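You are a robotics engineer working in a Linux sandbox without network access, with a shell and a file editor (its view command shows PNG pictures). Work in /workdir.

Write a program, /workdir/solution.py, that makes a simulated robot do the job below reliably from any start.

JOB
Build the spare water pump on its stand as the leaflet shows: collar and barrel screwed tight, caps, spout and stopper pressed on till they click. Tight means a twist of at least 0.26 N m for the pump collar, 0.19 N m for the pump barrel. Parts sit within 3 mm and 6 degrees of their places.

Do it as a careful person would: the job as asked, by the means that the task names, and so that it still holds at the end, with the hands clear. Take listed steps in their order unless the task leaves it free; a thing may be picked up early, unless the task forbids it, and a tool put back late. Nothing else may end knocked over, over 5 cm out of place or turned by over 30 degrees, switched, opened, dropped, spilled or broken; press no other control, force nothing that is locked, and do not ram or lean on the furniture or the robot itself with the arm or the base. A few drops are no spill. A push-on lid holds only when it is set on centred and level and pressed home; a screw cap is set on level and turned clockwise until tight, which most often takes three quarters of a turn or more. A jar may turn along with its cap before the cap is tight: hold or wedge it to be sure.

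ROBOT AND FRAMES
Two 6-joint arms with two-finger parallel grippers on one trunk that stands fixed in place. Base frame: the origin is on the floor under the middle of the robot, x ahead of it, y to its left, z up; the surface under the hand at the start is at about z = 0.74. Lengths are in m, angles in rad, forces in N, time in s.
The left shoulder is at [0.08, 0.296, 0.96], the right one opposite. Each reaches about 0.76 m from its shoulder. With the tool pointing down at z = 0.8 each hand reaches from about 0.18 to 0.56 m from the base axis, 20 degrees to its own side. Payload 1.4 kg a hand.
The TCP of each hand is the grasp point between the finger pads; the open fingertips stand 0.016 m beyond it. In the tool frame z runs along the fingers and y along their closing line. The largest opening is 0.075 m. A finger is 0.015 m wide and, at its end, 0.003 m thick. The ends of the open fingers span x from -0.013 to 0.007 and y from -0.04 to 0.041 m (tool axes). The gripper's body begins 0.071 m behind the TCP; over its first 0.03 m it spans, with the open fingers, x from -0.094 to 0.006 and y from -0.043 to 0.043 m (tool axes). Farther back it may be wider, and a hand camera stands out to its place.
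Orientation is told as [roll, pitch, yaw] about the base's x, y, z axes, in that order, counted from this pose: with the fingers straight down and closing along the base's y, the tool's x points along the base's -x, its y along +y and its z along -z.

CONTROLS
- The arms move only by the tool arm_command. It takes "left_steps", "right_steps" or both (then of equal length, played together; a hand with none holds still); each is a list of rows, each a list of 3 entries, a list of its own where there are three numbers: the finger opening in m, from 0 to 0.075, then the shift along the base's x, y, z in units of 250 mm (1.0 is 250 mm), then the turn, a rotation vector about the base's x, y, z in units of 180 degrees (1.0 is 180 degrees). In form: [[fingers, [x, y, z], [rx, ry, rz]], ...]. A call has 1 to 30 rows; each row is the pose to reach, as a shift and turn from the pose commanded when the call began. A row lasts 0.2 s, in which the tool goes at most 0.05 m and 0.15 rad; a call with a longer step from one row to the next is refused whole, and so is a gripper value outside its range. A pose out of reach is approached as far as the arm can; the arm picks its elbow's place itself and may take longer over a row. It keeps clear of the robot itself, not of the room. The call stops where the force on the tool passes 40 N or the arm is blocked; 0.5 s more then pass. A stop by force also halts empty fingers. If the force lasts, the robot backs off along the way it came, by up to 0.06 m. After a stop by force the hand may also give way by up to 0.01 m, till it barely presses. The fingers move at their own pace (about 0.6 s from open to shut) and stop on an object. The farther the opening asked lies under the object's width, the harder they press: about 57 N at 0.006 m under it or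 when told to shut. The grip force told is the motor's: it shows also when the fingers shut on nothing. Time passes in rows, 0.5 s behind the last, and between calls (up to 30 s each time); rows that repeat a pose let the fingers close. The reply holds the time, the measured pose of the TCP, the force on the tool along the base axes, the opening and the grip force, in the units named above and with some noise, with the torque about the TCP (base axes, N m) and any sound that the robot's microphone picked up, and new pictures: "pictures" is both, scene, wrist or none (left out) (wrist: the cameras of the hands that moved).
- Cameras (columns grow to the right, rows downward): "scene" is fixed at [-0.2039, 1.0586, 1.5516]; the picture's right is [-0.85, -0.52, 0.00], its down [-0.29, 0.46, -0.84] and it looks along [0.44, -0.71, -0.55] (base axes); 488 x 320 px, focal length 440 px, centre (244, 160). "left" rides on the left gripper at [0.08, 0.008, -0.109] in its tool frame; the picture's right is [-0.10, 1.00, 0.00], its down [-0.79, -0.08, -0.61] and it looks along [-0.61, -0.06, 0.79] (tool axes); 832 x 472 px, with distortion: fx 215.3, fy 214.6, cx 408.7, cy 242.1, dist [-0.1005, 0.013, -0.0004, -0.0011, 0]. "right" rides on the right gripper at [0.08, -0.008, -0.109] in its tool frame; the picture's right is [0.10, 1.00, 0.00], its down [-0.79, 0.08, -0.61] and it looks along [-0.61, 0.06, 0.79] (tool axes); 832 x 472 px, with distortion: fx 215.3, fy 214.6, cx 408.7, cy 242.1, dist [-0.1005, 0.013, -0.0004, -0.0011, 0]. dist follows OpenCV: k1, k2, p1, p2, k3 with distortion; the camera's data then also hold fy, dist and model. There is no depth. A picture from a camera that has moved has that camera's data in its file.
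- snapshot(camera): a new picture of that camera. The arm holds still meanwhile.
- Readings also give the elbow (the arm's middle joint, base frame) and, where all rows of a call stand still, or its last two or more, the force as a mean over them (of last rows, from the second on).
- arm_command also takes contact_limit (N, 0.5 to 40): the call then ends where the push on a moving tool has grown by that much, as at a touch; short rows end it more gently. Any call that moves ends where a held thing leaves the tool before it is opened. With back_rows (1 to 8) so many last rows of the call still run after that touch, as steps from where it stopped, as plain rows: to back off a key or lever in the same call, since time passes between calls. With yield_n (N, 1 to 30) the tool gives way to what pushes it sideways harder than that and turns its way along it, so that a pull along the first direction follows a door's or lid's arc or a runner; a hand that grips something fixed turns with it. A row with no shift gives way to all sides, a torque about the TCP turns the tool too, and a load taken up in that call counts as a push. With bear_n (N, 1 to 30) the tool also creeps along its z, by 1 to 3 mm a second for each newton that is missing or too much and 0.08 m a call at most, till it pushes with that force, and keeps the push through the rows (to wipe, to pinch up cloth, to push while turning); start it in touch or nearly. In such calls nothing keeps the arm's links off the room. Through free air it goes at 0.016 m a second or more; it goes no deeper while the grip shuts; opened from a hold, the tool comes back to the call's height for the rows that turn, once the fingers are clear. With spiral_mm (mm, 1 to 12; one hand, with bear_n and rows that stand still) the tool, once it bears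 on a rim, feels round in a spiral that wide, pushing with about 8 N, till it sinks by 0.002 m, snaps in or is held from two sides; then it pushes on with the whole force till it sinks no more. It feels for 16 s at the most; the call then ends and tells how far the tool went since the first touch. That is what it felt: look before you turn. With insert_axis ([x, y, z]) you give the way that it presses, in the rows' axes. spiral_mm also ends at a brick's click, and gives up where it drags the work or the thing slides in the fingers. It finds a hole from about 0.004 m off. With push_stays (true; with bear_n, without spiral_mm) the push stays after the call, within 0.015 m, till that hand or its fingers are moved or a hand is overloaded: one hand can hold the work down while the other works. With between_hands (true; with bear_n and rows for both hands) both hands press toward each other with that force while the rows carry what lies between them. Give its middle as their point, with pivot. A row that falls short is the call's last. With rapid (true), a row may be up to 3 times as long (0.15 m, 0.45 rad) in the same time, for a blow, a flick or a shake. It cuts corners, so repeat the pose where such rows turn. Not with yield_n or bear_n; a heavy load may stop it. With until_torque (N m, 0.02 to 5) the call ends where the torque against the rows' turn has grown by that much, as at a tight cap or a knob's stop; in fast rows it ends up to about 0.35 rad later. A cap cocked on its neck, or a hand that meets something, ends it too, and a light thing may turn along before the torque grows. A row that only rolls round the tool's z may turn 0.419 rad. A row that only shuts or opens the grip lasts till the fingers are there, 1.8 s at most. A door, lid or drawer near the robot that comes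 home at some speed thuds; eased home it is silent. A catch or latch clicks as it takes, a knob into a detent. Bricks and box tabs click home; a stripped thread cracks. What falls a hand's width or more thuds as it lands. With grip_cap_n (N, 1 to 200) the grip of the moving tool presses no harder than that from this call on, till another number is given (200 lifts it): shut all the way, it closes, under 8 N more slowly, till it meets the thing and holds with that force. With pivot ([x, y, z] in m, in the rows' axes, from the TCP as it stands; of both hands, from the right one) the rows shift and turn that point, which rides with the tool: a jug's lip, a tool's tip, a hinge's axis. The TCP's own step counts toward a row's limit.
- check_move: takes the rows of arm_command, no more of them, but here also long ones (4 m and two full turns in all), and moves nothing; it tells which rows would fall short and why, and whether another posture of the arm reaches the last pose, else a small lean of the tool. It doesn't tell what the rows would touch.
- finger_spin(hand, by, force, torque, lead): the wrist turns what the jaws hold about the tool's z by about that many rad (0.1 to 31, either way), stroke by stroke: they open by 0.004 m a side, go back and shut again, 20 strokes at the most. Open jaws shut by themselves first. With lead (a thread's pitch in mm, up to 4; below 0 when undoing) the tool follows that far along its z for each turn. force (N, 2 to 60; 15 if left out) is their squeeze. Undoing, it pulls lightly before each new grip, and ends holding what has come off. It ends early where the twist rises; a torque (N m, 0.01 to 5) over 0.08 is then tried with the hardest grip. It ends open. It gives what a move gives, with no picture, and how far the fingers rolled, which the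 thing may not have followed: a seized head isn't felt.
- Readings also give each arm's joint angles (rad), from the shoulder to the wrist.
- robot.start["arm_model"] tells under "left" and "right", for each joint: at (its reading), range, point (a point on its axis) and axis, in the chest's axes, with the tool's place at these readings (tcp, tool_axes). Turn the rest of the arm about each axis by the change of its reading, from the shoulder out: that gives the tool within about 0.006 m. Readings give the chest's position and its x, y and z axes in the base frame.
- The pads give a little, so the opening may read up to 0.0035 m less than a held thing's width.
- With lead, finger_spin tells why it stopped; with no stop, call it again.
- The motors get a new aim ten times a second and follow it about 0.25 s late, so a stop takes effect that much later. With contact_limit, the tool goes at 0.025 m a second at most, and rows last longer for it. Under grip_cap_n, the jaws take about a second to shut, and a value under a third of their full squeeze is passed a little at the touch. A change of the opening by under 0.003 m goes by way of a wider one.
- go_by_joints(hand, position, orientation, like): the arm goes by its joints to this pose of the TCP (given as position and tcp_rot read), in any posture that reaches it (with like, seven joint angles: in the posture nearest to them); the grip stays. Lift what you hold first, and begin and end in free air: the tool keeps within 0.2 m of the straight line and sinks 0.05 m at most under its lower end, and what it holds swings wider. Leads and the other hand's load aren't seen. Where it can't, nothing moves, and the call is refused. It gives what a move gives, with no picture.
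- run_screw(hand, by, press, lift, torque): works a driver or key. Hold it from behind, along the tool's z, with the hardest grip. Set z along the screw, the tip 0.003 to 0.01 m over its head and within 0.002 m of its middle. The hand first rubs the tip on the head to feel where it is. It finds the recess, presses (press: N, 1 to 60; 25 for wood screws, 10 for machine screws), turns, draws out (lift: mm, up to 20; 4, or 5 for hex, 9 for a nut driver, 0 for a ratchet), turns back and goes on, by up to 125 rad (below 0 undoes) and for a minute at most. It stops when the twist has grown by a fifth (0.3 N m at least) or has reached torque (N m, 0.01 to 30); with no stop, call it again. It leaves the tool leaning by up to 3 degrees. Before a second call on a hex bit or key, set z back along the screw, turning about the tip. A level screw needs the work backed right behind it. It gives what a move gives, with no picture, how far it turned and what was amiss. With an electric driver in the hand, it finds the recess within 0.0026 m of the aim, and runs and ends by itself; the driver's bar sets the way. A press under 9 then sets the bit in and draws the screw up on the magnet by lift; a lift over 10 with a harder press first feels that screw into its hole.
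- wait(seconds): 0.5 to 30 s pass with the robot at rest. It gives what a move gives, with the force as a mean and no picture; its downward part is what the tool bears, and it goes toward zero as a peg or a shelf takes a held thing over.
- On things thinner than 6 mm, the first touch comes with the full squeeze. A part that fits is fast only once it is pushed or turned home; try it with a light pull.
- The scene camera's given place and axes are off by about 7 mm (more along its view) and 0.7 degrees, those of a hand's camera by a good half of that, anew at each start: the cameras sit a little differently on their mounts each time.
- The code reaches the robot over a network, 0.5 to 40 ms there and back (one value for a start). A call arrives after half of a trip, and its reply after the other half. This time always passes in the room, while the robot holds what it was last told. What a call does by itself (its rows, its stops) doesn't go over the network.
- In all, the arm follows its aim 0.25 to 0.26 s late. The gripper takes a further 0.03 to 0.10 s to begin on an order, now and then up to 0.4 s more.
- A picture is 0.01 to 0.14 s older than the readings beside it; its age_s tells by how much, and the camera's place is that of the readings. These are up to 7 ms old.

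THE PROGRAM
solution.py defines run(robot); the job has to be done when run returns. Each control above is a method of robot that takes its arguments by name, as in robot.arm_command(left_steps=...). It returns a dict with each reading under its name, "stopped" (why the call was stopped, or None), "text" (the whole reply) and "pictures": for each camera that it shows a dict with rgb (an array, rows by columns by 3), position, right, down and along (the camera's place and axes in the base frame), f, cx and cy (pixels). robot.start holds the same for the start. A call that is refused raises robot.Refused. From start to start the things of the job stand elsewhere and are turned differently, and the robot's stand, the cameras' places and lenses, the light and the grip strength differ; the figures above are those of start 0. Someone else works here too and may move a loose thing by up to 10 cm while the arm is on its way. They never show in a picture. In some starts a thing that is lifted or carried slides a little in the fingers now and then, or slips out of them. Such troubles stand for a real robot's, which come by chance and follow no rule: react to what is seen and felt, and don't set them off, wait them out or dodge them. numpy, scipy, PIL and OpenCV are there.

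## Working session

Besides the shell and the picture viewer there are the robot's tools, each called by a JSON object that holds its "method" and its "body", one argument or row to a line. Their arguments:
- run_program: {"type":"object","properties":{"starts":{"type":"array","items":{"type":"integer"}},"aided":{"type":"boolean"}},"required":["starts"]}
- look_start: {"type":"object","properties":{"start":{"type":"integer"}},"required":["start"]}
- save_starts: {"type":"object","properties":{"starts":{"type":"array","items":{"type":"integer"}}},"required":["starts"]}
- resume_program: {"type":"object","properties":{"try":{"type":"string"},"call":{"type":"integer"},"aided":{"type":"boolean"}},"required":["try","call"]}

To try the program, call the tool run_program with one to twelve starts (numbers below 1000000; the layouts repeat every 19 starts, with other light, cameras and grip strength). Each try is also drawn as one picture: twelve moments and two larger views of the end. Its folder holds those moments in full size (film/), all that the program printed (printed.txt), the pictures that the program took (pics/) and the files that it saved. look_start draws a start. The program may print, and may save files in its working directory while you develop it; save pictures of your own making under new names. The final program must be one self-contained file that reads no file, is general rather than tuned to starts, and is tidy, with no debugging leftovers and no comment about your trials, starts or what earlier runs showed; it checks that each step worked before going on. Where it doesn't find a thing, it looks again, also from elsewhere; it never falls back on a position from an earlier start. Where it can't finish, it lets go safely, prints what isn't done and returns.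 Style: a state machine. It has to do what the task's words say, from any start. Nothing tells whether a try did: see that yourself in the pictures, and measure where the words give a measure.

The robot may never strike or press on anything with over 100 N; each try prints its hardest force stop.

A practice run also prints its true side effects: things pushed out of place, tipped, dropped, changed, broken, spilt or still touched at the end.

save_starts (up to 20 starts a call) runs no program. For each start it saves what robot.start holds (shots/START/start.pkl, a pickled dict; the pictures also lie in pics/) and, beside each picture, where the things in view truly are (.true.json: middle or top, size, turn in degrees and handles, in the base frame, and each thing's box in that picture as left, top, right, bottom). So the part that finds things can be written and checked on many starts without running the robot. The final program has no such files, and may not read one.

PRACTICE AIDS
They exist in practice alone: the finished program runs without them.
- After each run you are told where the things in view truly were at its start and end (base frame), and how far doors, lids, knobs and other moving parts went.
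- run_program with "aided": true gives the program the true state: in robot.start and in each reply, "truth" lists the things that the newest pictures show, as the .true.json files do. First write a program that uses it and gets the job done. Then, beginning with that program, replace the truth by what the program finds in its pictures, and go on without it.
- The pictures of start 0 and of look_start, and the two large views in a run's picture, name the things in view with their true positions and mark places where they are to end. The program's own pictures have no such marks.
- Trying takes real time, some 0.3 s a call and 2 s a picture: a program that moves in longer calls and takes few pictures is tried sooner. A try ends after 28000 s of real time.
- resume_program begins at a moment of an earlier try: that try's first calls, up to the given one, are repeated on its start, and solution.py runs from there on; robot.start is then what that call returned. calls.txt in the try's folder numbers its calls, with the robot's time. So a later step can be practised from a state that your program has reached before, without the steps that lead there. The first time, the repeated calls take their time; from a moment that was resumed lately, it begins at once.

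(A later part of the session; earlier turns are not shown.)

```bash
cd /workdir; cat src/60_plan.py
```

```text
# ---------------------------------------------------------------- keeping clear

class Shape:
    """The hand at an opening, and what it holds, as convex pieces in the tool's frame."""

    def __init__(self, gap, held=None):
        blocks = finger_solids(gap) + hand_solids(gap)
        if held:
            blocks.append(Block(carry(held.local, np.vstack([solid.hull for solid in held.solids])) / MM))
        planes = [np.unique(block.planes.round(6), axis=0) for block in blocks]
        self.planes = np.array([np.resize(piece, (max(map(len, planes)), 4)) for piece in planes])
        self.corners = np.vstack([block.hull for block in blocks])

    @staticmethod
    @functools.lru_cache(64)
    def empty(gap):
        return Shape(gap)

    def distances(self, points):
        """How far points are from the nearest piece, at the least; negative inside it."""
        return (self.planes[..., :3] @ points.T + self.planes[..., 3:]).max(1).min(0)


class Scene:
    """What one arm must keep clear of, as points. Each asks for some room and would like some more.

    The clouds in `close` are worked on and so may be come near; those in `more` count like any other thing.
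    Large things, whose edges are known less well, get extra room unless the work is cramped."""

    TIGHT, WIDE, FAR = (0.3 * MM, 3 * MM), (3 * MM, 9 * MM), (12 * MM, 12 * MM)
    LINK, HIGHEST = 0.05, BOARD_TOP + 0.088    # the radius of the arm's links; the top of the tallest loose part
    DECK = grid(0.165 - np.r_[0:0.1:0.02, 0.1:0.25:0.04], np.arange(-0.47, 0.48, 0.01), 0.858).reshape(-1, 3)
    MAST = np.linspace((-0.04, 0, 0.86), (-0.04, 0, 1.4), 19)
    FENCE = np.vstack([np.linspace((*a, z), (*b, z), count) for z in np.arange(0, 0.18, 0.02)
                       for x, y in [(NEIGHBOUR[0], NEIGHBOUR[1] + 0.3 * z)]
                       for a, b, count in (((-0.7, 0.42), (x, 0.42), 60), ((x, 0.42), (x, y), 12),
                                           ((x, y), (0.7, y), 12))])
    RIM = BOARD[0].skin(3 * MM)[(abs(BOARD[0].skin(3 * MM)[:, :2]) > BOARD_SIZE - MM).any(1)]

    def __init__(self, cell, arm, without=(), close=(), more=()):
        self.arm, board, other = arm, cell.board.pose(), cell.other(arm)
        self.to_board = inverse(board)
        clouds = [(points, self.TIGHT) for points in (*close, carry(board, self.RIM))]
        clouds += [(points, self.WIDE) for points in more]
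        broader, berth = (1.05, self.WIDE) if cell.cramped else (1.2, self.FAR)
        for body in cell.things():
            if body is cell.leaflet:
                clouds.append((carry(body.pose(), body.skin * [broader, 1, 1]), (7 * MM, 9 * MM)))
            elif body not in without and body is not arm.held:
                clouds.append((carry(body.pose(), body.skin), self.WIDE))
        columns = [each.kinematics.base * [1, 1, 0] + z * UP for each in cell.arms for z in np.arange(0.86, 1.02, 0.03)]
        limbs = np.vstack([columns, self.MAST, other.kinematics.links(other.joints(), 1)])
        clouds += [(self.DECK, berth), (carry(board, self.FENCE), berth),
                   (carry(other.pose(), hand_skin(round(other.gap, 2))), self.FAR), (limbs, (self.LINK + 0.01, 0.015))]
        self.points = np.vstack([points for points, _ in clouds])
        self.asked, self.liked = np.vstack([np.tile(room, (len(points), 1)) for points, room in clouds]).T
        self.tree = cKDTree(self.points)

    def room(self, tool, shape, joints, enough=1.0):
        """The clearance of the arm: 0 is the least that will do and 1 is ample."""
        local, reach = carry(inverse(tool), self.points), self.asked + enough * self.liked
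        near = (np.maximum(shape.corners.min(0) - local, local - shape.corners.max(0)).max(1) < reach).nonzero()[0]
        corners = carry(self.to_board @ tool, shape.corners)
        floor = np.where((abs(corners[:, :2]) < BOARD_SIZE).all(1), 0, TABLE - BOARD_TOP)
        gaps, nearest = self.tree.query(self.arm.kinematics.links(joints, 2), distance_upper_bound=0.16)
        nearest = nearest[gaps < 1]
        return min(((shape.distances(local[near]) - self.asked[near]) / self.liked[near]).min(initial=enough),
                   ((gaps[gaps < 1] - self.LINK - self.asked[nearest]) / self.liked[nearest]).min(initial=enough),
                   ((corners[:, 2] - floor).min() - self.TIGHT[0]) / self.TIGHT[1])


class Transit:
    """A way through free air, in straight stretches of the joints, above all that may stand on the bench."""

    def __init__(self, cell, arm):
        self.arm, self.scene = arm, Scene(cell, arm)
        self.shape = Shape(min(max(arm.gap, arm.opening), Arm.OPEN), arm.held)

    def probe(self, joints):
        """Where the hand is at these joint angles, its clearance, and its height over loose parts."""
        tool = self.arm.error.correct(self.arm.kinematics.forward(joints))[0]
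        lowest = carry(tool, self.shape.corners)[:, 2].min()
        return tool, np.array([self.scene.room(tool, self.shape, joints, 5), (lowest - Scene.HIGHEST) / 0.012])

    def length(self, a, b):
        tools = [self.arm.kinematics.forward(q) for q in np.linspace(a, b, 4)]
        return sum(self.apart(*pair) for pair in zip(tools, tools[1:]))

    @staticmethod
    def apart(A, B):
        return np.linalg.norm(A[:3, 3] - B[:3, 3]) + 0.08 * np.linalg.norm(A[:3, :3] - B[:3, :3])

    def stretch(self, a, b, ends, care):
        """Joint angles along a stretch, closer together near things; None if it comes too near."""
        length, done, path = self.length(a, b) + 1e-6, 0, []
        while True:
            tool, room = self.probe(a + (b - a) * done)
            wanted = np.min([spare - 0.25 + care * self.apart(tool, end) * np.array([25, 40])
                             for end, spare in ends], axis=0)
            if (room < np.minimum(wanted, [1.8 * care - 0.3, 1])).any():
                return None
            path.append(a + (b - a) * done)
            if done == 1:
                return path[1:]
            done = min(1, done + np.interp(room[0], (0, 5), (0.007, 0.04)) / length)

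    def stops(self, joints, tool):
        """Postures that lead away from an end: raised, leant back, swung, drawn in, and moved aside."""
        drawn = np.r_[joints[0], self.arm.home[1:5], joints[5]]
        asides = [(0, 0, 0.04), (0, 0, 0.09), (0.04, 0, 0.02), (-0.04, 0, 0.02), (0, 0.04, 0.02), (0, -0.04, 0.02)]
        return ([self.arm.joints_for(shift(*aside) @ tool) for aside in asides]
                + [joints - [base, lean, 0, 0, 0, 0] for base, lean in ((0, 0.12), (0, 0.3), (0.1, 0.1), (-0.1, 0.1))]
                + [drawn, (joints + drawn) / 2, drawn + [0, -0.55, 0.2, 0.1, 0, 0]])

    def path(self, goal, cares=(1, 0.4, 0.2, 0.03)):
        """The shortest chain of clear stretches, tried with less and less care; None if there is none."""
        nodes = [self.arm.joints(), self.arm.joints_for(goal)]
        ends = [self.probe(joints) for joints in nodes]
        nodes += [stop for joints, (tool, _) in zip(nodes, ends) for stop in self.stops(joints, tool)
                  if self.arm.kinematics.room(stop) > 0.03] + [self.arm.home]
        for care in cares:
            queue, paths = [(0, 0, 0, 0)], {}
            while queue and 1 not in paths:
                _, done, node, parent = heapq.heappop(queue)
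                if node in paths:
                    continue
                stretch = self.stretch(nodes[parent], nodes[node], ends, care) if node else []
                if stretch is not None:
                    paths[node] = paths.get(parent, []) + stretch
                    for onward in set(range(len(nodes))) - set(paths):
                        total = done + self.length(nodes[node], nodes[onward]) + 0.03
                        heapq.heappush(queue, (total + self.length(nodes[onward], nodes[1]), total, onward, node))
            if 1 in paths:
                return paths[1]
        return None

    def go(self, path):
        """Follow a path, and note the height at which the hand is free of what lies under its end."""
        aims = [self.arm.ahead(self.arm.kinematics.forward(joints)) for joints in path]
        self.arm.free = None
        self.arm.go(aims + aims[-1:])
        self.arm.free = self.arm.read[2, 3]


# ---------------------------------------------------------------- planning

SPINS = [pose(turn(k * 15 * DEG * UP)) for k in range(24)]
PITCHES = (0, 12, 24, 36, 44, 52, 65, 80, 100, 115, 130, 155, 180, -15, -27, -50, -65, -100, -125)
Option = namedtuple("Option", "cost tool")
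Hold = namedtuple("Hold", "cost tool width")


@functools.lru_cache(None)
def holds(part):
    """Ways to hold a part: poses of the tool in its frame. For a round part one direction stands for all."""
    step, found = STEPS[part.name], []
    usual = Grip(step.grip * UP, step.width, part.name in LEDGED, [0] if part.round else range(0, 360, 15), 0)
    by_foot = usual._replace(point=(2 * part.middle[2] - step.grip) * UP)
    for grip, pitch in itertools.product([usual, by_foot, *OTHER_GRIPS.get(part.name, ())], PITCHES):
        if grip is by_foot and abs(pitch) < 90:
            continue
        depth = PAD + 2.5 * MM * (abs(pitch) > 45 and grip.width < 0.025)
        higher = 0.07 * MM * min(abs(pitch), 40) * (grip.ledged and abs(pitch) < 60)
        for angle in grip.angles:
            tool = pose(hand_axes(angle * DEG, -pitch * DEG), grip.point + higher * UP) @ shift(z=-depth)
            back = UP if abs(pitch) < 90 else -tool[:3, 2]
            skins = [carry(inverse(tool), part.skin - height * back) for height in (0, 0.01, 0.02, 0.03)]
            if (-0.2 * MM < Shape.empty(grip.width).distances(skins[0]).min() < (1.5 if grip is by_foot else 5) * MM
                    and Shape.empty(grip.width + 0.012).distances(np.vstack(skins)).min() > 2.5 * MM):
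                found.append(Hold(abs(pitch - 5) / 50 + 0.3 * (pitch < 0) + grip.price, tool, grip.width))
    return found


class Stance(namedtuple("Stance", "cost arm hold site spin opening")):
    """How an arm takes or leaves a part at a site."""

    def target(self):
        return self.site.pose() @ self.spin

    def tool(self):
        return self.target() @ (inverse(self.arm.held.local) if self.arm.held else self.hold.tool)

    def gate(self):
        """Where the move through free air ends."""
        return pose(t=self.site.way) @ self.tool()


def cost(option):
    return option.cost


def strain(kinematics, joints):
    """The cost of a posture: infinite if it's out of reach, small with a straight wrist."""
    room = kinematics.room(joints)
    if room < 0.04:
        return np.inf
    return (1 - ramp(room, 0.03, 0.3)) ** 2 + 0.2 * (joints[4] - np.pi / 2) ** 2 + 0.05 * joints[5] ** 2


class Site:
    """A place where a part is taken or left, in any of some spins, which have their prices.

    `pose` tells where it is as now believed; the hand comes and goes along `way`."""

    OPENINGS = ((0.018, 0), (0.012, 0.15), (0.008, 0.4), (0.005, 1.0))    # beyond the part's width, and their prices

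    def __init__(self, cell, part, pose, way, prices=None, close=None, seat=False, more=()):
        self.part, self.pose, self.way, self.seat, self.rated = part, pose, way, seat, {}
        self.prices = np.zeros(len(SPINS) if part.round else 1) if prices is None else prices
        without = [part] + (cell.pump() if close else [])
        self.scenes = {arm: Scene(cell, arm, without, [*(close or ()), *more]) for arm in cell.arms}
        self.screens = [cell.platform] + [cell.parts[name] for name in ("barrel", "push cap")
                                          if seat and part.name in SOCKETS]

    def rate(self, arm, tool, width):
        """The cost of having the tool there, shut to a width, and the opening to come with."""
        tools = [tool, lifted(tool, self.way[2] / 2), pose(t=self.way) @ tool]
        if tool[2, 2] > -0.1 or arm.kinematics.room(arm.kinematics.joints(tool)) < -0.15:
            return np.inf, 0
        joints = np.linspace(arm.joints_for(tools[0]), arm.joints_for(tools[2]), 3)
        price = max(strain(arm.kinematics, q) for q in joints[::2])
        scene, options = self.scenes[arm], [(np.inf, 0)]
        shut = scene.room(tool, Shape.empty(width), joints[0]) if price < np.inf else 0
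        if shut <= 0:
            return np.inf, 0
        unseen = hidden(carry(tools[1], arm.mount[:3, 3]), carry(self.pose(), [0.008 * UP]), self.screens)[0]
        price += 1.5 * unseen + 3 * self.seat * (1 - shut) ** 2
        for extra, surcharge in self.OPENINGS:
            opening, room = min(Arm.OPEN, width + extra), 1
            if price + surcharge >= min(options)[0]:
                break
            for T, q in zip(tools, joints):
                room = min(room, scene.room(T, Shape.empty(opening), q)) if room > 0 else room
            options.append((price + surcharge + 2 * (1 - room) ** 2 if room > 0 else np.inf, opening))
        return min(options)

    def rating(self, arm, place, hold):
        """The rate for a hold on the part at a place; each is worked out only once."""
        tool = place @ hold.tool
        key = arm, np.rint(tool * 1e4).astype(int).tobytes()
        if key not in self.rated:
            self.rated[key] = self.rate(arm, tool, hold.width)
        return self.rated[key]

    def stance(self, arm, hold):
        """The best of the part's spins for an arm with a given hold."""
        place, best = self.pose(), Stance(np.inf, arm, hold, self, None, 0)
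        for spin, price in zip(SPINS, self.prices):
            if price < best.cost:
                rating, opening = self.rating(arm, place @ spin, hold)
                best = min(best, Stance(price + rating, arm, hold, self, spin, opening), key=cost)
        return best


Leg = namedtuple("Leg", "cost start end")
Stroke = namedtuple("Stroke", "cost stance sweep")


class Planner:
    """Chooses arms, holds, places to put things down, and places to look from."""

    RELAY = 2.5    # the cost of putting a part down and taking it anew
    NEAR = 0.405    # within this distance of its base an arm can screw from above
    SPOTS = grid(np.arange(-0.39, 0.4, 0.015), np.arange(-0.135, 0.14, 0.015)).reshape(-1, 3)

    def __init__(self, cell):
        self.cell, self.spurned = cell, Counter()

    def reaches(self, points):
        """How far points of the board are from each arm's base."""
        points = carry(self.cell.board.pose(), points)
        return np.stack([np.linalg.norm((points - arm.kinematics.base)[..., :2], axis=-1) for arm in self.cell.arms])

    def pump_skin(self, without):
        return [carry(part.pose(), part.skin) for part in self.cell.pump() if part is not without]

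    def source(self, part, more=()):
        """The site at which the part is now."""
        top = carry(part.pose(), part.skin)[:, 2].max() - carry(part.pose(), STEPS[part.name].grip * UP)[2]
        if part.parent is self.cell.stand:
            top = max(top, STEPS[part.name].mouth - part.local[2, 3] - 0.01)
        return Site(self.cell, part, part.pose, (top + 0.028) * UP,
                    close=self.pump_skin(part) if part.parent is self.cell.stand else None, more=more)

    def seat(self, part, prices=None, collar=None):
        """The site of the part's place on the pump; given a pose of the collar's axes, on the pump as it will be."""
        cell, step = self.cell, STEPS[part.name]

        def place():
            if collar is None:
                return lifted(cell.seat(part), step.early)
            return lifted(collar @ SOCKETS[part.name], step.seat - SOCKETS[part.name][2, 3])

        close = self.pump_skin(part) if collar is None else [
            carry(lifted(collar, STEPS[name].seat), cell.parts[name].skin) for name in ("collar", "barrel", "push cap")]
        way = (step.mouth - step.seat - step.early + 0.022) * UP
        if part.name in SOCKETS:
            way = way + 0.012 * place()[:3, :3] @ unit(SOCKETS[part.name][:3, 3] * [1, 1, 0])
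        return Site(cell, part, place, way, prices, close, seat=True)

    def spin_prices(self):
        """What it will cost to fit the spout and the stopper, for each spin of the collar."""
        stand, costs = self.cell.stand.pose(), np.zeros(len(SPINS))
        for part in map(self.cell.parts.get, SOCKETS):
            starts = self.starts(part) if part.known else self.anyhow(part)
            if part.round:
                starts += [start._replace(cost=start.cost + self.RELAY) for start in self.anyhow(part)]
            costs += np.repeat([min(self.direct(starts, [self.seat(part, collar=stand @ spin)]).cost, 10)
                                for spin in SPINS[::2]], 2)
        costs = np.array([np.roll(costs, k) for k in (0, 1, -1)])
        return (costs.max(0) + costs.mean(0)) / 2

    def anyhow(self, part):
        """Each hold with each arm, wherever the part is; those that were tried before cost more."""
        return [Stance(hold.cost + 0.5 * self.spurned[arm, id(hold)], arm, hold, None, None, 0)
                for arm in self.cell.arms for hold in holds(part)]

    def starts(self, part, site=None):
        """The ways to take the part where it is, or at a site; if it's held, the way that it is held."""
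        held = [Stance(0, arm, Hold(0, inverse(part.local), arm.width), None, None, 0)
                for arm in self.cell.arms if arm.held is part]
        if held and not site:
            return held
        site = site or self.source(part)
        stances = [(site.stance(way.arm, way.hold), way.cost) for way in self.anyhow(part)]
        return [stance._replace(cost=stance.cost + price) for stance, price in stances if stance.cost < np.inf]

    @staticmethod
    def direct(starts, sites):
        """The cheapest way from any of the starts to any of the sites, without letting go."""
        best = Leg(np.inf, None, None)
        for start in sorted(starts, key=cost):
            for site in sites if start.cost < best.cost else ():
                end = site.stance(start.arm, start.hold)
                best = min(best, Leg(start.cost + end.cost, start, end), key=cost)
        return best

    def spots(self, part, rest, avoid, count):
        """Free places for a part to rest on, well within reach of the arms and outside a polygon."""
        cell, size = self.cell, np.linalg.norm(carry(rest, part.skin)[:, :2], axis=1).max()
        taken = np.vstack([carry(body.local, body.skin) for body in cell.loose() + [cell.holders] if body is not part])
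        free = cKDTree(taken[:, :2]).query(self.SPOTS[:, :2])[0] - size
        floors = cell.floor(self.SPOTS[:, None] + (size + 0.008) * RING)
        near, far = np.sort(self.reaches(self.SPOTS), axis=0)
        costs = (20 * np.maximum(far - 0.46, 0) + 3 * (1 - ramp(free, 0.012, 0.07)) ** 2
                 + 10 * np.maximum(0.3 - near, 0)
                 + 3 * ramp(np.linalg.norm(self.SPOTS - cell.stand.local[:3, 3], axis=1), 0.19, 0.11))
        costs[(free < 0.012) | (np.ptp(floors, axis=1) > 0) | (near > 0.5)
              | (carry(cell.board.pose(), self.SPOTS)[:, 0] < 0.235)] = np.inf
        if avoid is not None:
            costs[outside(avoid, self.SPOTS) < size + 0.03] = np.inf
        places = []
        while len(places) < count and costs.min() < np.inf:
            places.append(pose(t=self.SPOTS[costs.argmin()] + floors[costs.argmin(), 0] * UP))
            costs[np.linalg.norm(self.SPOTS - places[-1][:3, 3], axis=1) < 0.07] = np.inf
        return places

    def spot(self, part, place):
        return Site(self.cell, part, lambda: self.cell.board.pose() @ place, 0.035 * UP)

    def stopovers(self, part, avoid=None):
        """Lists of sites to put a part down at: first upright ones, then those where it lies on its side."""
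        for rest in (rest for rest in part.rests if rest[2, 2] > -0.8):
            upright = rest is part.rests[0]
            places = [SPOUT_HOLDER] if upright and part.name == "spout" else [
                place @ spin @ rest for place in self.spots(part, rest, avoid, 6 if upright else 3)
                for spin in (SPINS[:1] if upright and part.round else SPINS[::3])]
            yield [self.spot(part, place) for place in places]

    def route(self, part, prices=None):
        """The first leg of the part's way to its seat: straight there, or to where it is taken anew."""
        starts, seat = self.starts(part), self.seat(part, prices)
        best = self.direct(starts, [seat])
        if not starts or best.cost <= self.RELAY + 1.2:
            return best
        for sites in self.stopovers(part):
            for site in sites:
                leg = self.direct(starts, [site])
                if leg.cost + self.RELAY < best.cost:
                    onward = self.direct(self.starts(part, site), [seat])
                    best = min(best, leg._replace(cost=leg.cost + self.RELAY + onward.cost), key=cost)
            if best.cost < np.inf:
                break
        return best

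    def aside(self, part, avoid=None):
        """A leg that takes the part to any free place."""
        starts = self.starts(part)
        legs = (self.direct(starts, sites) for sites in self.stopovers(part, avoid))
        return next((leg for leg in legs if leg.end), Leg(np.inf, None, None))

    def hemmed(self, parts):
        """Those of the parts that will be hard to take once the ones before them are on the pump."""
        cell = self.cell
        for k, part in enumerate(parts[1:], 1):
            near = np.hypot(*(part.place() - cell.stand.place())[:2]) < 0.25
            if near and part in cell.loose() and part.name != "spout":
                grown = [carry(cell.seat(earlier) @ shift(*aside), earlier.skin[::3]) for earlier in parts[:k]
                         for aside in 5 * MM * np.vstack([np.eye(3), -np.eye(2, 3)])]
                if min(map(cost, self.starts(part, self.source(part, grown))), default=np.inf) > 2.5:
                    yield part

    def workable(self):
        """Whether an arm can screw on the stand where it is, and reach both sockets."""
        return self.reaches(self.cell.stand.local[:3, 3]).min() < self.NEAR + 0.025 and self.spin_prices().min() < 8

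    def lane(self, place):
        """The polygon that the stand's plate sweeps on its way to a place."""
        corners = self.cell.stand.solids[1].hull
        return ConvexHull(np.vstack([carry(T, corners) for T in (self.cell.stand.local, place)])[:, :2]).equations

    def berths(self):
        """Places for the stand within good reach, best first, with the parts that are in the way."""
        cell, stand, options = self.cell, self.cell.stand, []
        near, far = np.sort(self.reaches(self.SPOTS), axis=0)
        skins = {body: carry(body.local, body.skin[::5]) for body in cell.loose() + [cell.holders] if body is not stand}
        handy = (near < self.NEAR) & (near > 0.31)
        for point, reach in zip(self.SPOTS[handy], far[handy]):
            place = pose(stand.local[:3, :3], point)
            lane = self.lane(place)
            blockers = [body for body, skin in skins.items() if outside(lane, skin).min() < 0.012
                        or np.linalg.norm((skin - point)[:, :2], axis=1).min() < 0.075]
            if ((abs(carry(place, stand.solids[1].hull)[:, :2]) < BOARD_SIZE - 5 * MM).all()
                    and not {cell.holders, cell.parts["spout"]} & set(blockers)):
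                price = len(blockers) + 5 * np.linalg.norm(point - stand.local[:3, 3]) + 6 * reach
                options.append((price, place, blockers))
        return [option[1:] for option in sorted(options, key=lambda option: option[0])]

    def shove(self, place):
        """A leg that slides the stand to a place without turning it."""
        stand = self.cell.stand
        return self.direct(self.starts(stand), [self.spot(stand, place)])

    @staticmethod
    def rise(part):
        """How far the open hand must rise before it turns back around a screwed part."""
        return 0.0 * UP if part.round else 0.034 * UP

    def stroke(self, part):
        """Where to grip a part from above so that it can be turned clockwise as far as possible."""
        def level():
            return self.cell.stand.pose() @ pose(turn(heading(part.local[:, 0]) * UP), part.local[:3, 3])

        site, turning = (Site(self.cell, part, level, way, close=self.pump_skin(part))
                         for way in (0.034 * UP, self.rise(part)))
        upright, options = [hold for hold in holds(part) if hold.tool[2, 2] < -0.999 and hold.cost < 1], []
        for arm, hold, spin in itertools.product(self.cell.arms, upright, SPINS if part.round else SPINS[:1]):
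            (rating, opening), steps = site.rating(arm, level() @ spin, hold), 0
            if rating == np.inf:
                continue
            while steps < 12 and turning.rating(arm, level() @ spin @ SPINS[-steps - 1], hold)[0] < np.inf:
                steps += 1
            if steps > 2:
                options.append(Stroke(rating - steps + 20 * np.linalg.norm(arm.tool.place() - part.place()),
                                      Stance(0, arm, hold, site, spin, opening), steps * 15 * DEG))
        if not options:
            raise Setback(f"no arm can turn the {part.name}")
        return min(options, key=cost)

    def lookouts(self, arm, point, avoid, partner):
        """Poses from which an arm sees a point well, across the line of sight from `partner`; the best come first."""
        cell, other = self.cell, self.cell.other(arm)
        across, options = heading(partner - point), []
        for bearing, distance, height, (aside, dip) in itertools.product(
                np.arange(24) * 15 * DEG, (0.22, 0.27, 0.33, 0.4), np.array([15, 28, 45]) * DEG,
                ((0, 70), (-0.65, 70), (0.65, 70), (-0.65, 48), (0.65, 48))):
            axes = hand_axes(bearing + np.pi + aside, height - dip * DEG)
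            eye = point + distance * turn(bearing * UP) @ [np.cos(height), 0, np.sin(height)]
            tool = pose(axes, eye - axes @ arm.mount[:3, 3])
            joints = arm.kinematics.joints(tool)
            price = (strain(arm.kinematics, joints) + 0.6 * abs(joints - arm.home)[0] + 12 * distance + height
                     + 2.2 * np.cos(bearing - across) ** 2 + 0.3 * abs(aside))
            if price < np.inf:
                options.append(Option(price, tool))
        scene, shape, found = Scene(cell, arm, more=avoid), Shape.empty(round(max(arm.gap, Arm.NARROW), 3)), []
        around = point + 0.012 * np.vstack([np.eye(3), -np.eye(3)])
        blockers = [body for body in cell.things() if body is not other.held]
        blockers += [cell.platform, other.fingers, other.hand]
        for price, tool in sorted(options, key=cost):
            joints, eye = arm.joints_for(tool), carry(tool, arm.mount[:3, 3])
            if (arm.kinematics.room(joints) > 0.05 and carry(tool, shape.corners)[:, 2].min() > Scene.HIGHEST + 0.02
                    and scene.room(tool, shape, joints, 2.5) >= 2.5):
                found.append(Option(price + 6 * hidden(eye, around + 0.03 * unit(eye - point), blockers).mean(), tool))
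            if len(found) > 8 and sorted(found, key=cost)[8].cost < price:
                break
        return [option.tool for option in sorted(found, key=cost)]


def outside(polygon, points):
    """How far points lie outside a convex polygon, seen from above."""
    return (points[:, :2] @ polygon[:, :2].T + polygon[:, 2]).max(1)
```

View /workdir/runs/039_start120/film.png

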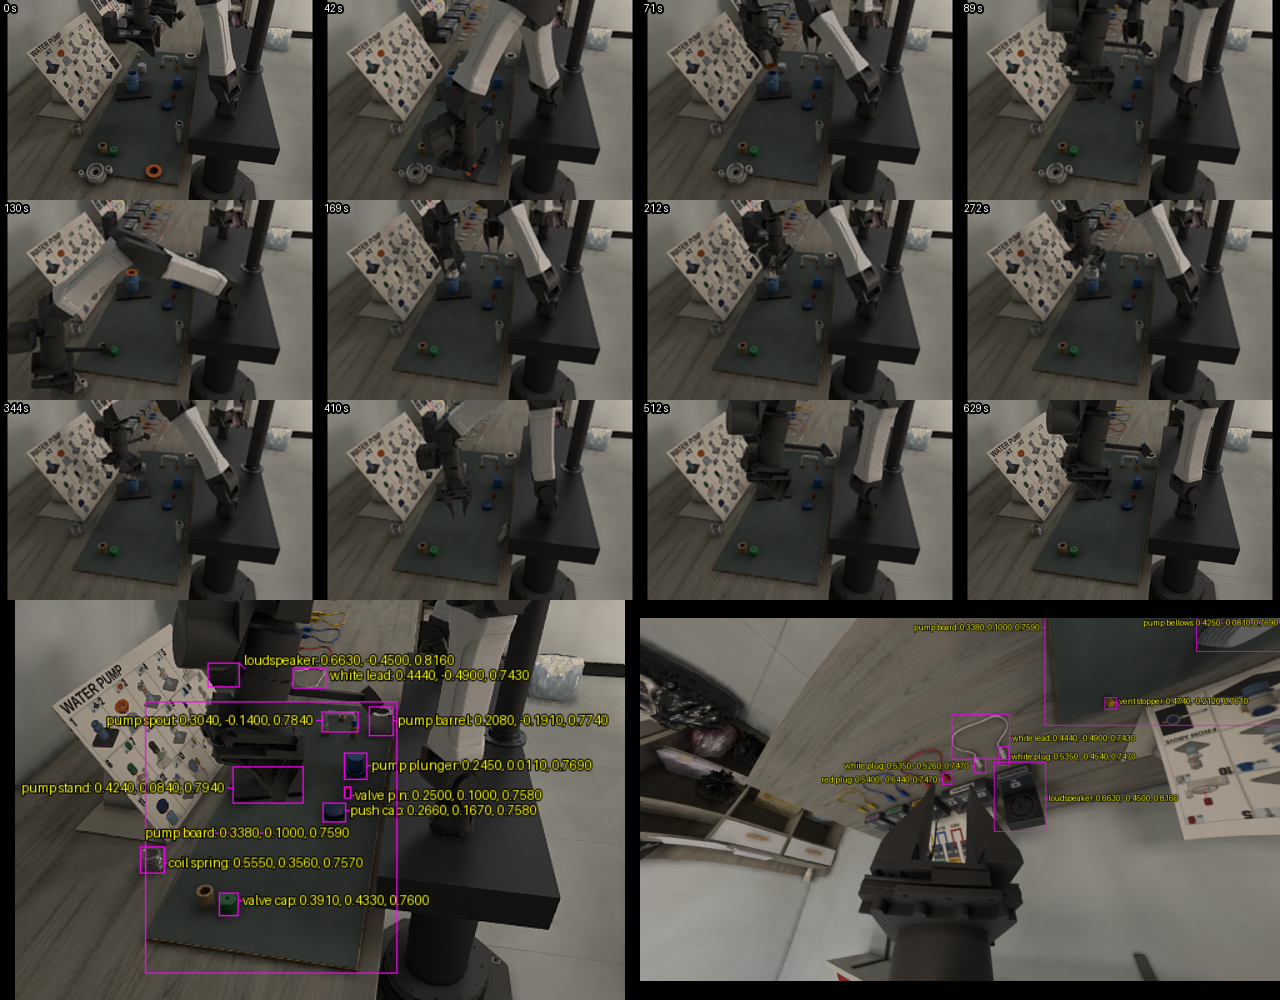

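```bash
cd /workdir; ls runs/039_start120 runs/039_start120/film; tail -n +175 runs/039_start120/calls.txt | head -40 | cut -c1-260; ls runs/039_start120/pics | tail -60 | grep png | tr '\n' ' '; cat dev/tp.sh
```

```text
runs/039_start120:
calls.txt
film
film.png
pics
printed.txt
solution.py

runs/039_start120/film:
00_0s.png
01_42s.png
02_71s.png
03_89s.png
04_130s.png
05_169s.png
06_212s.png
07_272s.png
08_344s.png
09_410s.png
10_512s.png
11_629s.png
175 443.7 s snapshot
176 446.6 s arm_command
177 446.6 s snapshot
178 448.4 s arm_command
179 448.5 s snapshot
180 450.9 s arm_command
181 450.9 s snapshot
182 454.6 s arm_command
183 458.8 s arm_command
184 458.8 s snapshot
185 461.4 s arm_command
186 468.8 s arm_command
187 469.5 s arm_command
188 469.5 s snapshot
189 482.8 s arm_command
190 485.3 s arm_command
191 485.3 s snapshot
192 487.2 s arm_command
193 487.2 s snapshot
194 490.5 s arm_command
195 490.5 s snapshot
196 493.4 s arm_command
197 493.4 s snapshot
198 495.6 s arm_command
199 495.7 s snapshot
200 498.1 s arm_command
201 498.1 s snapshot
202 502.2 s arm_command
203 507.2 s arm_command
204 507.3 s snapshot
205 511.5 s arm_command
206 518.8 s arm_command
207 519.5 s arm_command
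208 519.6 s snapshot
209 532.5 s arm_command
210 534.8 s arm_command
211 534.8 s snapshot
212 537.0 s arm_command
213 537.1 s snapshot
214 540.5 s arm_command
210_left.png 212_left.png 214_left.png 216_right.png 220_left.png 224_right.png 228_right.png 230_right.png 232_left.png 234_left.png 236_left.png 238_right.png 241_left.png 246_right.png 249_right.png 251_right.png 254_left.png 256_left.png 258_left.png 260_right.png 263_left.png 267_right.png 271_right.png 273_right.png 275_left.png 277_left.png 279_left.png 281_right.png 285_left.png 289_right.png #!/bin/bash
# tp.sh run from to : marks and calls of tap.txt, short
awk -v a=$2 -v b=$3 '/^[0-9]/{n=$1} n>=a&&n<=b' /workdir/runs/$1/tap.txt | sed -e 's/ | $//' -e 's/stops so far: [0-9]*//' -e 's/; the commanded pose is now the measured one//' -e 's/\] \[[-0-9.,]*\] \(0\.0[0-9]*\)/] \1/' | grep -v "camer=" | cut -c1-${4:-170}
```

```bash
cd /workdir; cat src/50_hand.py
```

```text
class Setback(Exception):
    """A move or a step didn't go as planned."""


class Arm:
    """One arm: its frames in the belief, and its moves. Goals are true poses of the tool, aims are as read."""

    OPEN, NARROW = 0.075, 0.03
    SHAKE = np.array([0.006, 0.02, -0.02, 0.018, 0.016, 0.012])    # enough to overcome each joint's friction
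    LAG_LIMITS = np.array([[-0.005, -0.005, -0.003, -0.03, -0.03, -0.03], [0.005, 0.005, 0.008, 0.03, 0.03, 0.03]])

    def __init__(self, cell, side):
        start = cell.robot.start
        self.cell, self.side, self.opening = cell, side, self.OPEN
        self.held = self.pinch = self.width = None
        self.kinematics = Kinematics(start["arm_model"][side], start["chest position"])
        self.error = ArmError(cell.belief, self.kinematics)
        self.tool, self.read = Frame(cell.belief, self.error), np.eye(4)
        self.fingers = Body(cell.belief, "fingers", finger_solids(self.OPEN), DARK, self.tool)
        self.hand = Body(cell.belief, "hand", hand_solids(self.OPEN), DARK, self.tool)
        self.note(start)
        self.aim, self.lag, self.free = self.read, np.zeros(6), None
        outward = np.sign(self.kinematics.base[1]) * 35 * DEG
        self.home = self.kinematics.joints(pose(hand_axes(outward, -0.3), self.kinematics.base * [1, 1, 0]
                                                + turn(outward * UP) @ [0.28, 0, 1.02]))
        self.mount = inverse(self.read) @ camera_pose(start["pictures"][side])
        self.camera = Camera(cell.belief, self.tool, self.mount, doubt(3, 3, 0.35, 0.35))

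    def note(self, reply):
        """Take the arm's readings from a reply."""
        roll, pitch, yaw = reply[self.side + "_tcp_rot"]
        self.moved_to(pose(hand_axes(yaw, pitch, roll), reply[self.side + "_position"]))
        self.gap, self.force = reply[self.side + "_finger_gap"], np.array(reply[self.side + "_contact_force"])
        self.fingers.shape(finger_solids(round(self.gap, 4)))
        self.hand.shape(hand_solids(round(self.gap, 3)))

    def moved_to(self, read):
        """Note a new pose as read; the small errors of the last one hold less the farther it is."""
        change = inverse(self.read) @ read
        moved = np.linalg.norm(change[:3, 3]) / 0.1 + np.linalg.norm(rotvec(change[:3, :3])) / 0.5
        self.read = read
        self.error.note(read)
        if moved > 0.01:
            self.cell.belief.fade(self.tool, np.exp(-moved), doubt(0.6, 0.6, 0.1, 0.15))

    def pose(self):
        return self.tool.pose()

    def reading_for(self, goal):
        return self.error.reading_for(goal @ inverse(self.tool.local))

    def joints(self):
        return self.kinematics.joints(self.read)

    def joints_for(self, goal):
        return self.kinematics.joints(self.error.reading_for(goal, 1))

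    def ahead(self, read):
        """The aim at which the soft arm comes to rest at a reading."""
        return pose(turn(self.lag[3:]) @ read[:3, :3], read[:3, 3] + self.lag[:3])

    def aim_for(self, goal):
        return self.ahead(self.reading_for(goal))

    def call(self, aims, **options):
        """Send the arm through some aims. Tells why it ended short, if it did."""
        aims = [self.kinematics.within_reach(aim) for aim in aims]
        rows = [[min(self.opening, self.OPEN), list((T[:3, 3] - self.aim[:3, 3]) / 0.25),
                 list(rotvec(T[:3, :3] @ self.aim[:3, :3].T) / np.pi)] for T in aims]
        reply = self.cell.note(self.cell.robot.arm_command(**{self.side + "_steps": rows}, **options))
        self.cell.listen(self, reply["text"])
        stop = reply["stopped"] or ("out of reach" if "out of reach" in reply["text"] else None)
        self.aim = self.read if stop else aims[-1]
        if self.held and self.gap < 0.5 * self.width:
            part = self.held
            self.cell.lose(part)
            raise Setback(f"the {part.name} slipped out of the fingers")
        return stop

    @staticmethod
    def line(start, end, stride=0.048, twist=0.145):
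        step, spin = end[:3, 3] - start[:3, 3], rotvec(end[:3, :3] @ start[:3, :3].T)
        count = int(max(np.linalg.norm(step) / stride, np.linalg.norm(spin) / twist)) + 1
        return [pose(turn(spin * k / count) @ start[:3, :3], start[:3, 3] + step * k / count)
                for k in range(1, count + 1)]

    def follow(self, aims, **options):
        """Like call, for any number of aims at any distance."""
        aims = [T for a, b in zip([self.aim] + aims, aims) for T in self.line(a, b)]
        while aims:
            turns = [np.linalg.norm(rotvec(a[:3, :3].T @ b[:3, :3])) for a, b in zip([self.aim] + aims, aims)]
            count = min(30, int((np.cumsum(turns) < 3.1).sum()))
            stop, aims = self.call(aims[:count], **options), aims[count:]
            if stop:
                return stop
        return None

    def go(self, aims):
        """Like follow, but a stop is a setback."""
        stop = self.follow(aims)
        if stop:
            raise Setback(f"the {self.side} arm was stopped: {stop}")

    def straight(self, goal, stride=0.012):
        self.go(self.line(self.aim, self.aim_for(goal), stride))

    def move(self, way):
        """Shift the hand; where it can't rise straight, the whole arm leans back."""
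        aim = pose(t=way) @ self.aim
        if self.kinematics.room(self.kinematics.joints(aim)) < 0:
            aim = self.kinematics.forward(self.kinematics.joints(self.aim) - [0, way[2] / 0.42, 0, 0, 0, 0])
        if way.any():
            aims = self.line(self.aim, aim, 0.005)
            self.go(self.shaken(aims, [0.5] * len(aims)) + aims[-1:])

    def shaken(self, aims, strengths):
        """Aims with all joints rocking about them, so that friction can't hold the joints back."""
        rows = []
        for k, (aim, strength) in enumerate(zip(aims, strengths)):
            signs = np.array([(-1) ** ((k + 1) // 2)] + 5 * [(-1) ** (k // 2)])
            rows.append(self.kinematics.forward(self.kinematics.joints(aim) + strength * self.SHAKE * signs))
        return rows

    def settle(self, goal, tries=1, within=doubt(0.3, 0.75)):
        """Come to rest at a goal in free air, learning how far the arm stays behind its aim."""
        wanted = self.reading_for(goal)
        for _ in range(tries):
            aim = self.ahead(wanted)
            aims = self.line(self.aim, aim, 0.006)[:-1]
            self.go(self.shaken(aims + [aim] * 12, [0.7] * len(aims) + list(np.linspace(1.05, 0.15, 12))) + [aim])
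            miss = np.r_[(wanted - self.read)[:3, 3], rotvec(wanted[:3, :3] @ self.read[:3, :3].T)]
            if miss[2] < -9 * MM or np.hypot(*miss[:2]) > 10 * MM:
                raise Setback(f"something is in the way of the {self.side} hand")
            gain = 0.4 + 0.3 * ramp(abs(miss) / ([MM] * 3 + [0.004] * 3), 1, 4)
            self.lag = np.clip(self.lag + gain * miss, *self.LAG_LIMITS)
            if np.linalg.norm(miss[:3] / within[:3]) < 1:
                return

    def glide(self, goal, strength=0.75, rows=8):
        """Go a short way in touch with things, rocking slightly."""
        aims = self.line(self.aim, self.aim_for(goal), 0.002)
        aims += aims[-1:] * max(2, rows - len(aims))
        self.go(self.shaken(aims, [strength] * len(aims)) + aims[-1:])

    def rock(self, goal, radius):
        """Press lightly toward a goal while circling around it."""
        aim = self.aim_for(goal)
        aims = [pose(t=radius * turn(k * 15 * DEG * UP)[:, 0]) @ aim for k in range(24)] + [aim] * 4
        self.go(self.shaken(aims, [0.9] * len(aims)) + [aim])

    def relax(self):
        """Stop pressing on whatever the hand touches."""
        self.go(self.line(self.aim, self.ahead(self.read), 0.006))

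    def grip(self, opening, **options):
        self.opening = opening
        self.call([self.aim] * 3, **options)

    def release(self, opening):
        """Open the fingers, but not against anything beside them. A light push down lasts until they let go."""
        before, rest = self.gap, self.ahead(self.read)
        excess = (rest - self.aim)[2, 3] - 0.013
        if excess > 0.005:
            self.go(self.line(self.aim, lifted(self.aim, excess), 0.006))
        self.opening = opening
        self.go([rest] * 3)
        if self.gap < min(opening, self.OPEN) - 3 * MM:
            self.grip((before + self.gap) / 2)

    def hold(self, part, point, width):
        """Note that the fingers have closed on a point of a part, where it has a width."""
        lean = 1 if tilt(part.pose()) < 3 * DEG else 3
        part.attach(self.tool)
        self.held, self.pinch, self.width = part, point, width
        self.centre(doubt(1 + abs(carry(part.local, point)[1]) / MM, 0.7, lean, 2))

    def centre(self, sigma):
        """The held part may have shifted by about sigma, but its axis is midway between the pads."""
        part, belief = self.held, self.cell.belief
        belief.loosen(part, sigma, self.pinch)
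        points, across = self.pinch - np.outer([0, 0.02], UP), part.local[1, :3]
        rates = np.zeros((2, len(belief.spread)))
        rates[:, part.slot] = np.hstack([[across] * 2, np.cross(points, across)])
        belief.observe(rates, -carry(part.local, points)[:, 1], np.array([0.3, 0.6]) * MM)

    def calibrate(self, views):
        """Find where the camera sits on the hand: there the open fingers stand out dark in all views."""
        outline = views[0].outline(self.fingers)
        across, along = np.arange(-15, 16, 1.5), np.arange(-18, 19, 3)
        offsets = np.stack(np.meshgrid(across, across, along), -1).reshape(-1, 1, 3) * MM
        pixels = views[0].local_pixels(carry(inverse(self.camera.pose()), outline.points) - offsets)
        light = sum(np.log(cv2.blur(np.float32(view.image).mean(2), (3, 3)) + 8) for view in views) / len(views)
        rise = sample(light, pixels + 1.5 * outline.normals) - sample(light, pixels - 1.5 * outline.normals)
        best = offsets[np.tanh(rise / 0.3).mean(1).argmax(), 0]
        self.camera.put(self.tool, self.camera.local @ pose(t=best), doubt(1.5, 2.5, 0.35, 0.35))

    def look(self):
        return self.view(self.cell.note(self.cell.robot.snapshot(camera=self.side)))

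    def view(self, reply):
        picture = reply["pictures"][self.side]
        self.moved_to(camera_pose(picture) @ inverse(self.mount))
        return View(picture, self.camera)


class Cell:
    """The two arms and all that is known about the bench."""

    def __init__(self, robot):
        self.robot, self.belief, self.clicked, self.unseen = robot, Belief(), set(), 0
        self.arms = [Arm(self, side) for side in ("left", "right")]
        self.platform = Body(self.belief, "platform", PLATFORM, DARK)
        self.board = Body(self.belief, "board", BOARD, DARK, blur=0.25)
        self.holders = Body(self.belief, "holders", HOLDERS, LIGHT, self.board, blur=0.4)
        self.leaflet = Body(self.belief, "leaflet", LEAFLET, LIGHT, self.board, blur=2)
        self.parts = {name: Part(self.belief, name, self.board) for name in STEPS}
        self.stand, self.readings, self.cramped = self.parts["stand"], {}, False
        self.note(robot.start)

    def note(self, reply):
        if "left_position" in reply or "right_position" in reply:
            self.readings = {**self.readings, **reply, "pictures": None, "text": ""}
            for arm in self.arms:
                arm.note(self.readings)
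        return reply

    def listen(self, arm, text):
        """A snap tells that the part at hand has clicked on, a pop that it has come off again."""
        pressed = [part for part in self.pump() + [arm.held] if part and STEPS[part.name].joint == "pressed"]
        if not pressed:
            return
        part = min(pressed, key=lambda part: (part is not arm.held, np.linalg.norm(part.place() - arm.tool.place())))
        for sound in re.findall(r"\b(?:snap|pop)\b", text):
            self.clicked = self.clicked | {part} if sound == "snap" else self.clicked - {part}

    def other(self, arm):
        return self.arms[arm is self.arms[0]]

    def loose(self):
        """The known parts that rest on the bench."""
        return [part for part in self.parts.values() if part.known and part.parent is self.board]

    def pump(self):
        """The stand and what is on it."""
        return [part for part in self.parts.values() if self.stand.known and self.stand in (part, part.parent)]

    def things(self):
        """All bodies whose places are known, apart from the robot and the board."""
        return [body for body in (self.leaflet, self.holders, *self.parts.values())
                if body.known and (self.stand.known or body.parent is not self.stand)]

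    def own(self):
        """The pieces of the robot that get into its pictures."""
        return [self.platform] + [body for arm in self.arms for body in (arm.fingers, arm.hand)]

    def blockers(self):
        """All that may hide something in a picture."""
        return self.things() + self.own()

    def floor(self, points, part=None):
        """The height of what lies under points, all in the board's frame: table, board or the stand's plate."""
        heights = np.where((abs(points[..., :2]) < BOARD_SIZE).all(-1), 0, TABLE - BOARD_TOP)
        if self.stand.known and part is not self.stand:
            local = carry(inverse(self.stand.pose()) @ self.board.pose(), points)
            heights[(abs(local[..., :2]) < PLATE[:2]).all(-1)] = PLATE[2]
        return heights

    def seat(self, part):
        """Where a part belongs: upright on the stand, over the part that takes it."""
        step = STEPS[part.name]
        host = self.parts[step.host]
        if host is self.stand:
            base = np.eye(4)
        else:
            base = host.local if host.parent is self.stand else inverse(self.stand.pose()) @ self.seat(host)
        place = pose(turn(heading(base[:, 0]) * UP), base[:3, 3]) @ SOCKETS.get(part.name, np.eye(4))
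        return self.stand.pose() @ lifted(place, step.seat - place[2, 3])

    def lose(self, part):
        """Forget where a part is; its frame keeps the place where it was last."""
        part.attach(self.board)
        part.known = False
        for arm in self.arms:
            arm.held = None if arm.held is part else arm.held

    def sighting(self, view):
        colours = hues(view, self.board, self.own() + self.pump())
        return [Sighting(view, self.board, self.own(), colours)] if colours else []

    def study(self, arm, view, focus=(), count=6):
        """Fit the fingers, the bodies in focus and the largest others. Tells how well each shows, if at all."""
        blockers, eye = self.blockers(), view.camera.place()
        others = sorted((body for body in self.things() if body not in (*focus, self.leaflet)
                         and view.covers(carry(body.pose(), body.middle))),
                        key=lambda body: np.linalg.norm(body.place() - eye) / min(body.size, 0.05))
        shown = {}
        for body in (arm.fingers, *others[:2], *focus, *others[2:]):
            if body in focus or len(shown) <= count:
                score = view.locate(body, blockers)
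                if score is not None:
                    shown[body] = score
        view.fit([body for body, score in shown.items() if score > body.least], blockers)
        return shown

    def see(self, arm, focus=(), view=None):
        """Take a picture and learn from it. It is a setback if something in focus isn't at its place."""
        view = view or arm.look()
        shown, gone = self.study(arm, view, focus), []
        drift = view.drift(self.pump(), self.blockers()) if set(focus) & set(self.pump()) else None
        if drift is not None:
            print("The stand has shifted.")
            self.stand.local = pose(t=drift @ self.board.pose()[:3, :3]) @ self.stand.local
            self.belief.loosen(self.stand, doubt(2 + 0.4 * np.linalg.norm(drift) / MM, 0, 0, 3))
            shown = self.study(arm, view, focus)
        for part in self.loose():
            family = [body for body in (self.pump() if part is self.stand else [part]) if body in shown]
            if any(shown[body] > body.least for body in family):
                if part is self.stand:
                    self.unseen = 0
            elif family and (part in focus or view.clear(part, self.blockers())) and self.trace(arm, view, part):
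                print(f"The {part.name} was not at its place" + ("; found it again." if part.known else "."))
                gone.append(part)
        for part in gone:
            if part in focus or part is self.stand:
                raise Setback(f"the {part.name} has moved")
        return shown

    def trace(self, arm, view, part):
        """Look nearby for a part that doesn't show; tells if it's gone. The stand, often in shadow, gets some grace."""
        place, spread, part.known = part.local, self.belief.spread.copy(), False
        Finder(self, self.sighting(view)).search([part], place[:3, 3])
        if part is self.stand:
            self.unseen += 1
            if self.unseen < 4 and (not part.known or np.linalg.norm((part.local - place)[:3, 3]) < 0.01):
                part.local, self.belief.spread, part.known = place, spread, True
                return False
        if part.known:
            self.study(arm, view, [part], 0)
        part.misses.append(place[:3, 3])
        return True

    def examine(self, arm, part):
        """See a part that is to be picked.

        On an edge it may lean, if it shows poorly it may be elsewhere, and the bellows may be end for end."""
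        view, spot, blockers = arm.look(), part.local[:3, 3] * [1, 1, 0], self.blockers()
        free = part.parent is self.board and part is not self.stand
        if free and part.name != "spout" and tilt(part.local) < 30 * DEG:
            places = [place @ pose(turn(heading(part.local[:, 0]) * UP))
                      for place in Finder(self, []).poses(part, spot, part.rests[0])]
            if len(places) > 1 and view.choose(part, places, blockers, 0.05):
                self.belief.loosen(part, doubt(4, 1.5, 3, 2))
        if self.see(arm, [part], view).get(part, 0) < 0.5 and free:
            finder, part.known = Finder(self, self.sighting(view)), False
            places = [finder.spun(part, find.place) for find in finder.finds(part, part.rests, spot)
                      if find.score > 0.33]
            part.known = True
            if view.choose(part, places, blockers, 0.15, reach=4):
                part.put(self.board, part.local, doubt(4, 1.5, 3, 5))
                self.see(arm, [part], view)
        if part.name == "bellows" and free and view.upturned(part, blockers):
            part.put(self.board, part.local @ about(part.middle, (np.pi, 0, 0)), doubt(1.5, 0.5, 0.5, 3))

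    def inspect(self, arm, focus=(), lean=0.6):
        """See how a part sits in the fingers: it may have slid down in them, or turned by about `lean` degrees."""
        part, view = arm.held, arm.look()
        self.study(arm, view, count=0)
        down = -arm.pose()[2, :3] * [1, 0, 1]
        places = [pose(t=slide * MM * down) @ part.local for slide in (4, 8, 12)]
        if view.choose(part, places, self.blockers(), 0.12, 0.3, reach=2):
            print(f"The {part.name} has slid in the fingers.")
            arm.centre(doubt(1.2, 2.5, 2, 1))
        else:
            arm.centre(doubt(0.7, 1.5, lean, 0.7))
        return self.see(arm, [*focus, part], view)

    def find_spin(self, arm, part):
        """See a part that has been turned on the pump."""
        view = arm.look()
        if not part.round:
            view.choose(part, [part.local @ pose(turn(angle * DEG * UP)) for angle in range(-84, 85, 8)],
                        self.blockers(), 0.06)
        return self.see(arm, [part], view)

    def take_stock(self, shots):
        """Find everything from scratch in pictures that are kept with their arms and readings."""
        def replay():
            for arm, readings, reply in shots:
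                self.note(readings)
                yield arm, arm.view(reply)
            self.note(now)

        now, sightings = self.readings, []
        if not self.leaflet.known:
            for arm in self.arms:
                arm.calibrate([view for owner, view in replay() if owner is arm])
        for arm, view in replay():
            self.study(arm, view)
            fit_board(view, self.board, self.own())
            sightings += self.sighting(view)
        if not self.leaflet.known:
            self.leaflet.put(self.board, leaflet_guess(self.leaflet, sightings), doubt(12, 0.3, 0.1, 3))
        self.leaflet.known = self.holders.known = True
        Finder(self, sightings).search(self.parts.values())
        for arm in self.arms:
            self.belief.loosen(arm.error, 0.2 * ArmError.SIGMA)
            self.belief.loosen(arm.camera, doubt(0.5, 0.5, 0.1, 0.1))
        for arm, view in replay():
            self.study(arm, view, count=14)
            view.fit([self.leaflet], self.blockers(), (10, 7, 5, 4, 3, 2))
```

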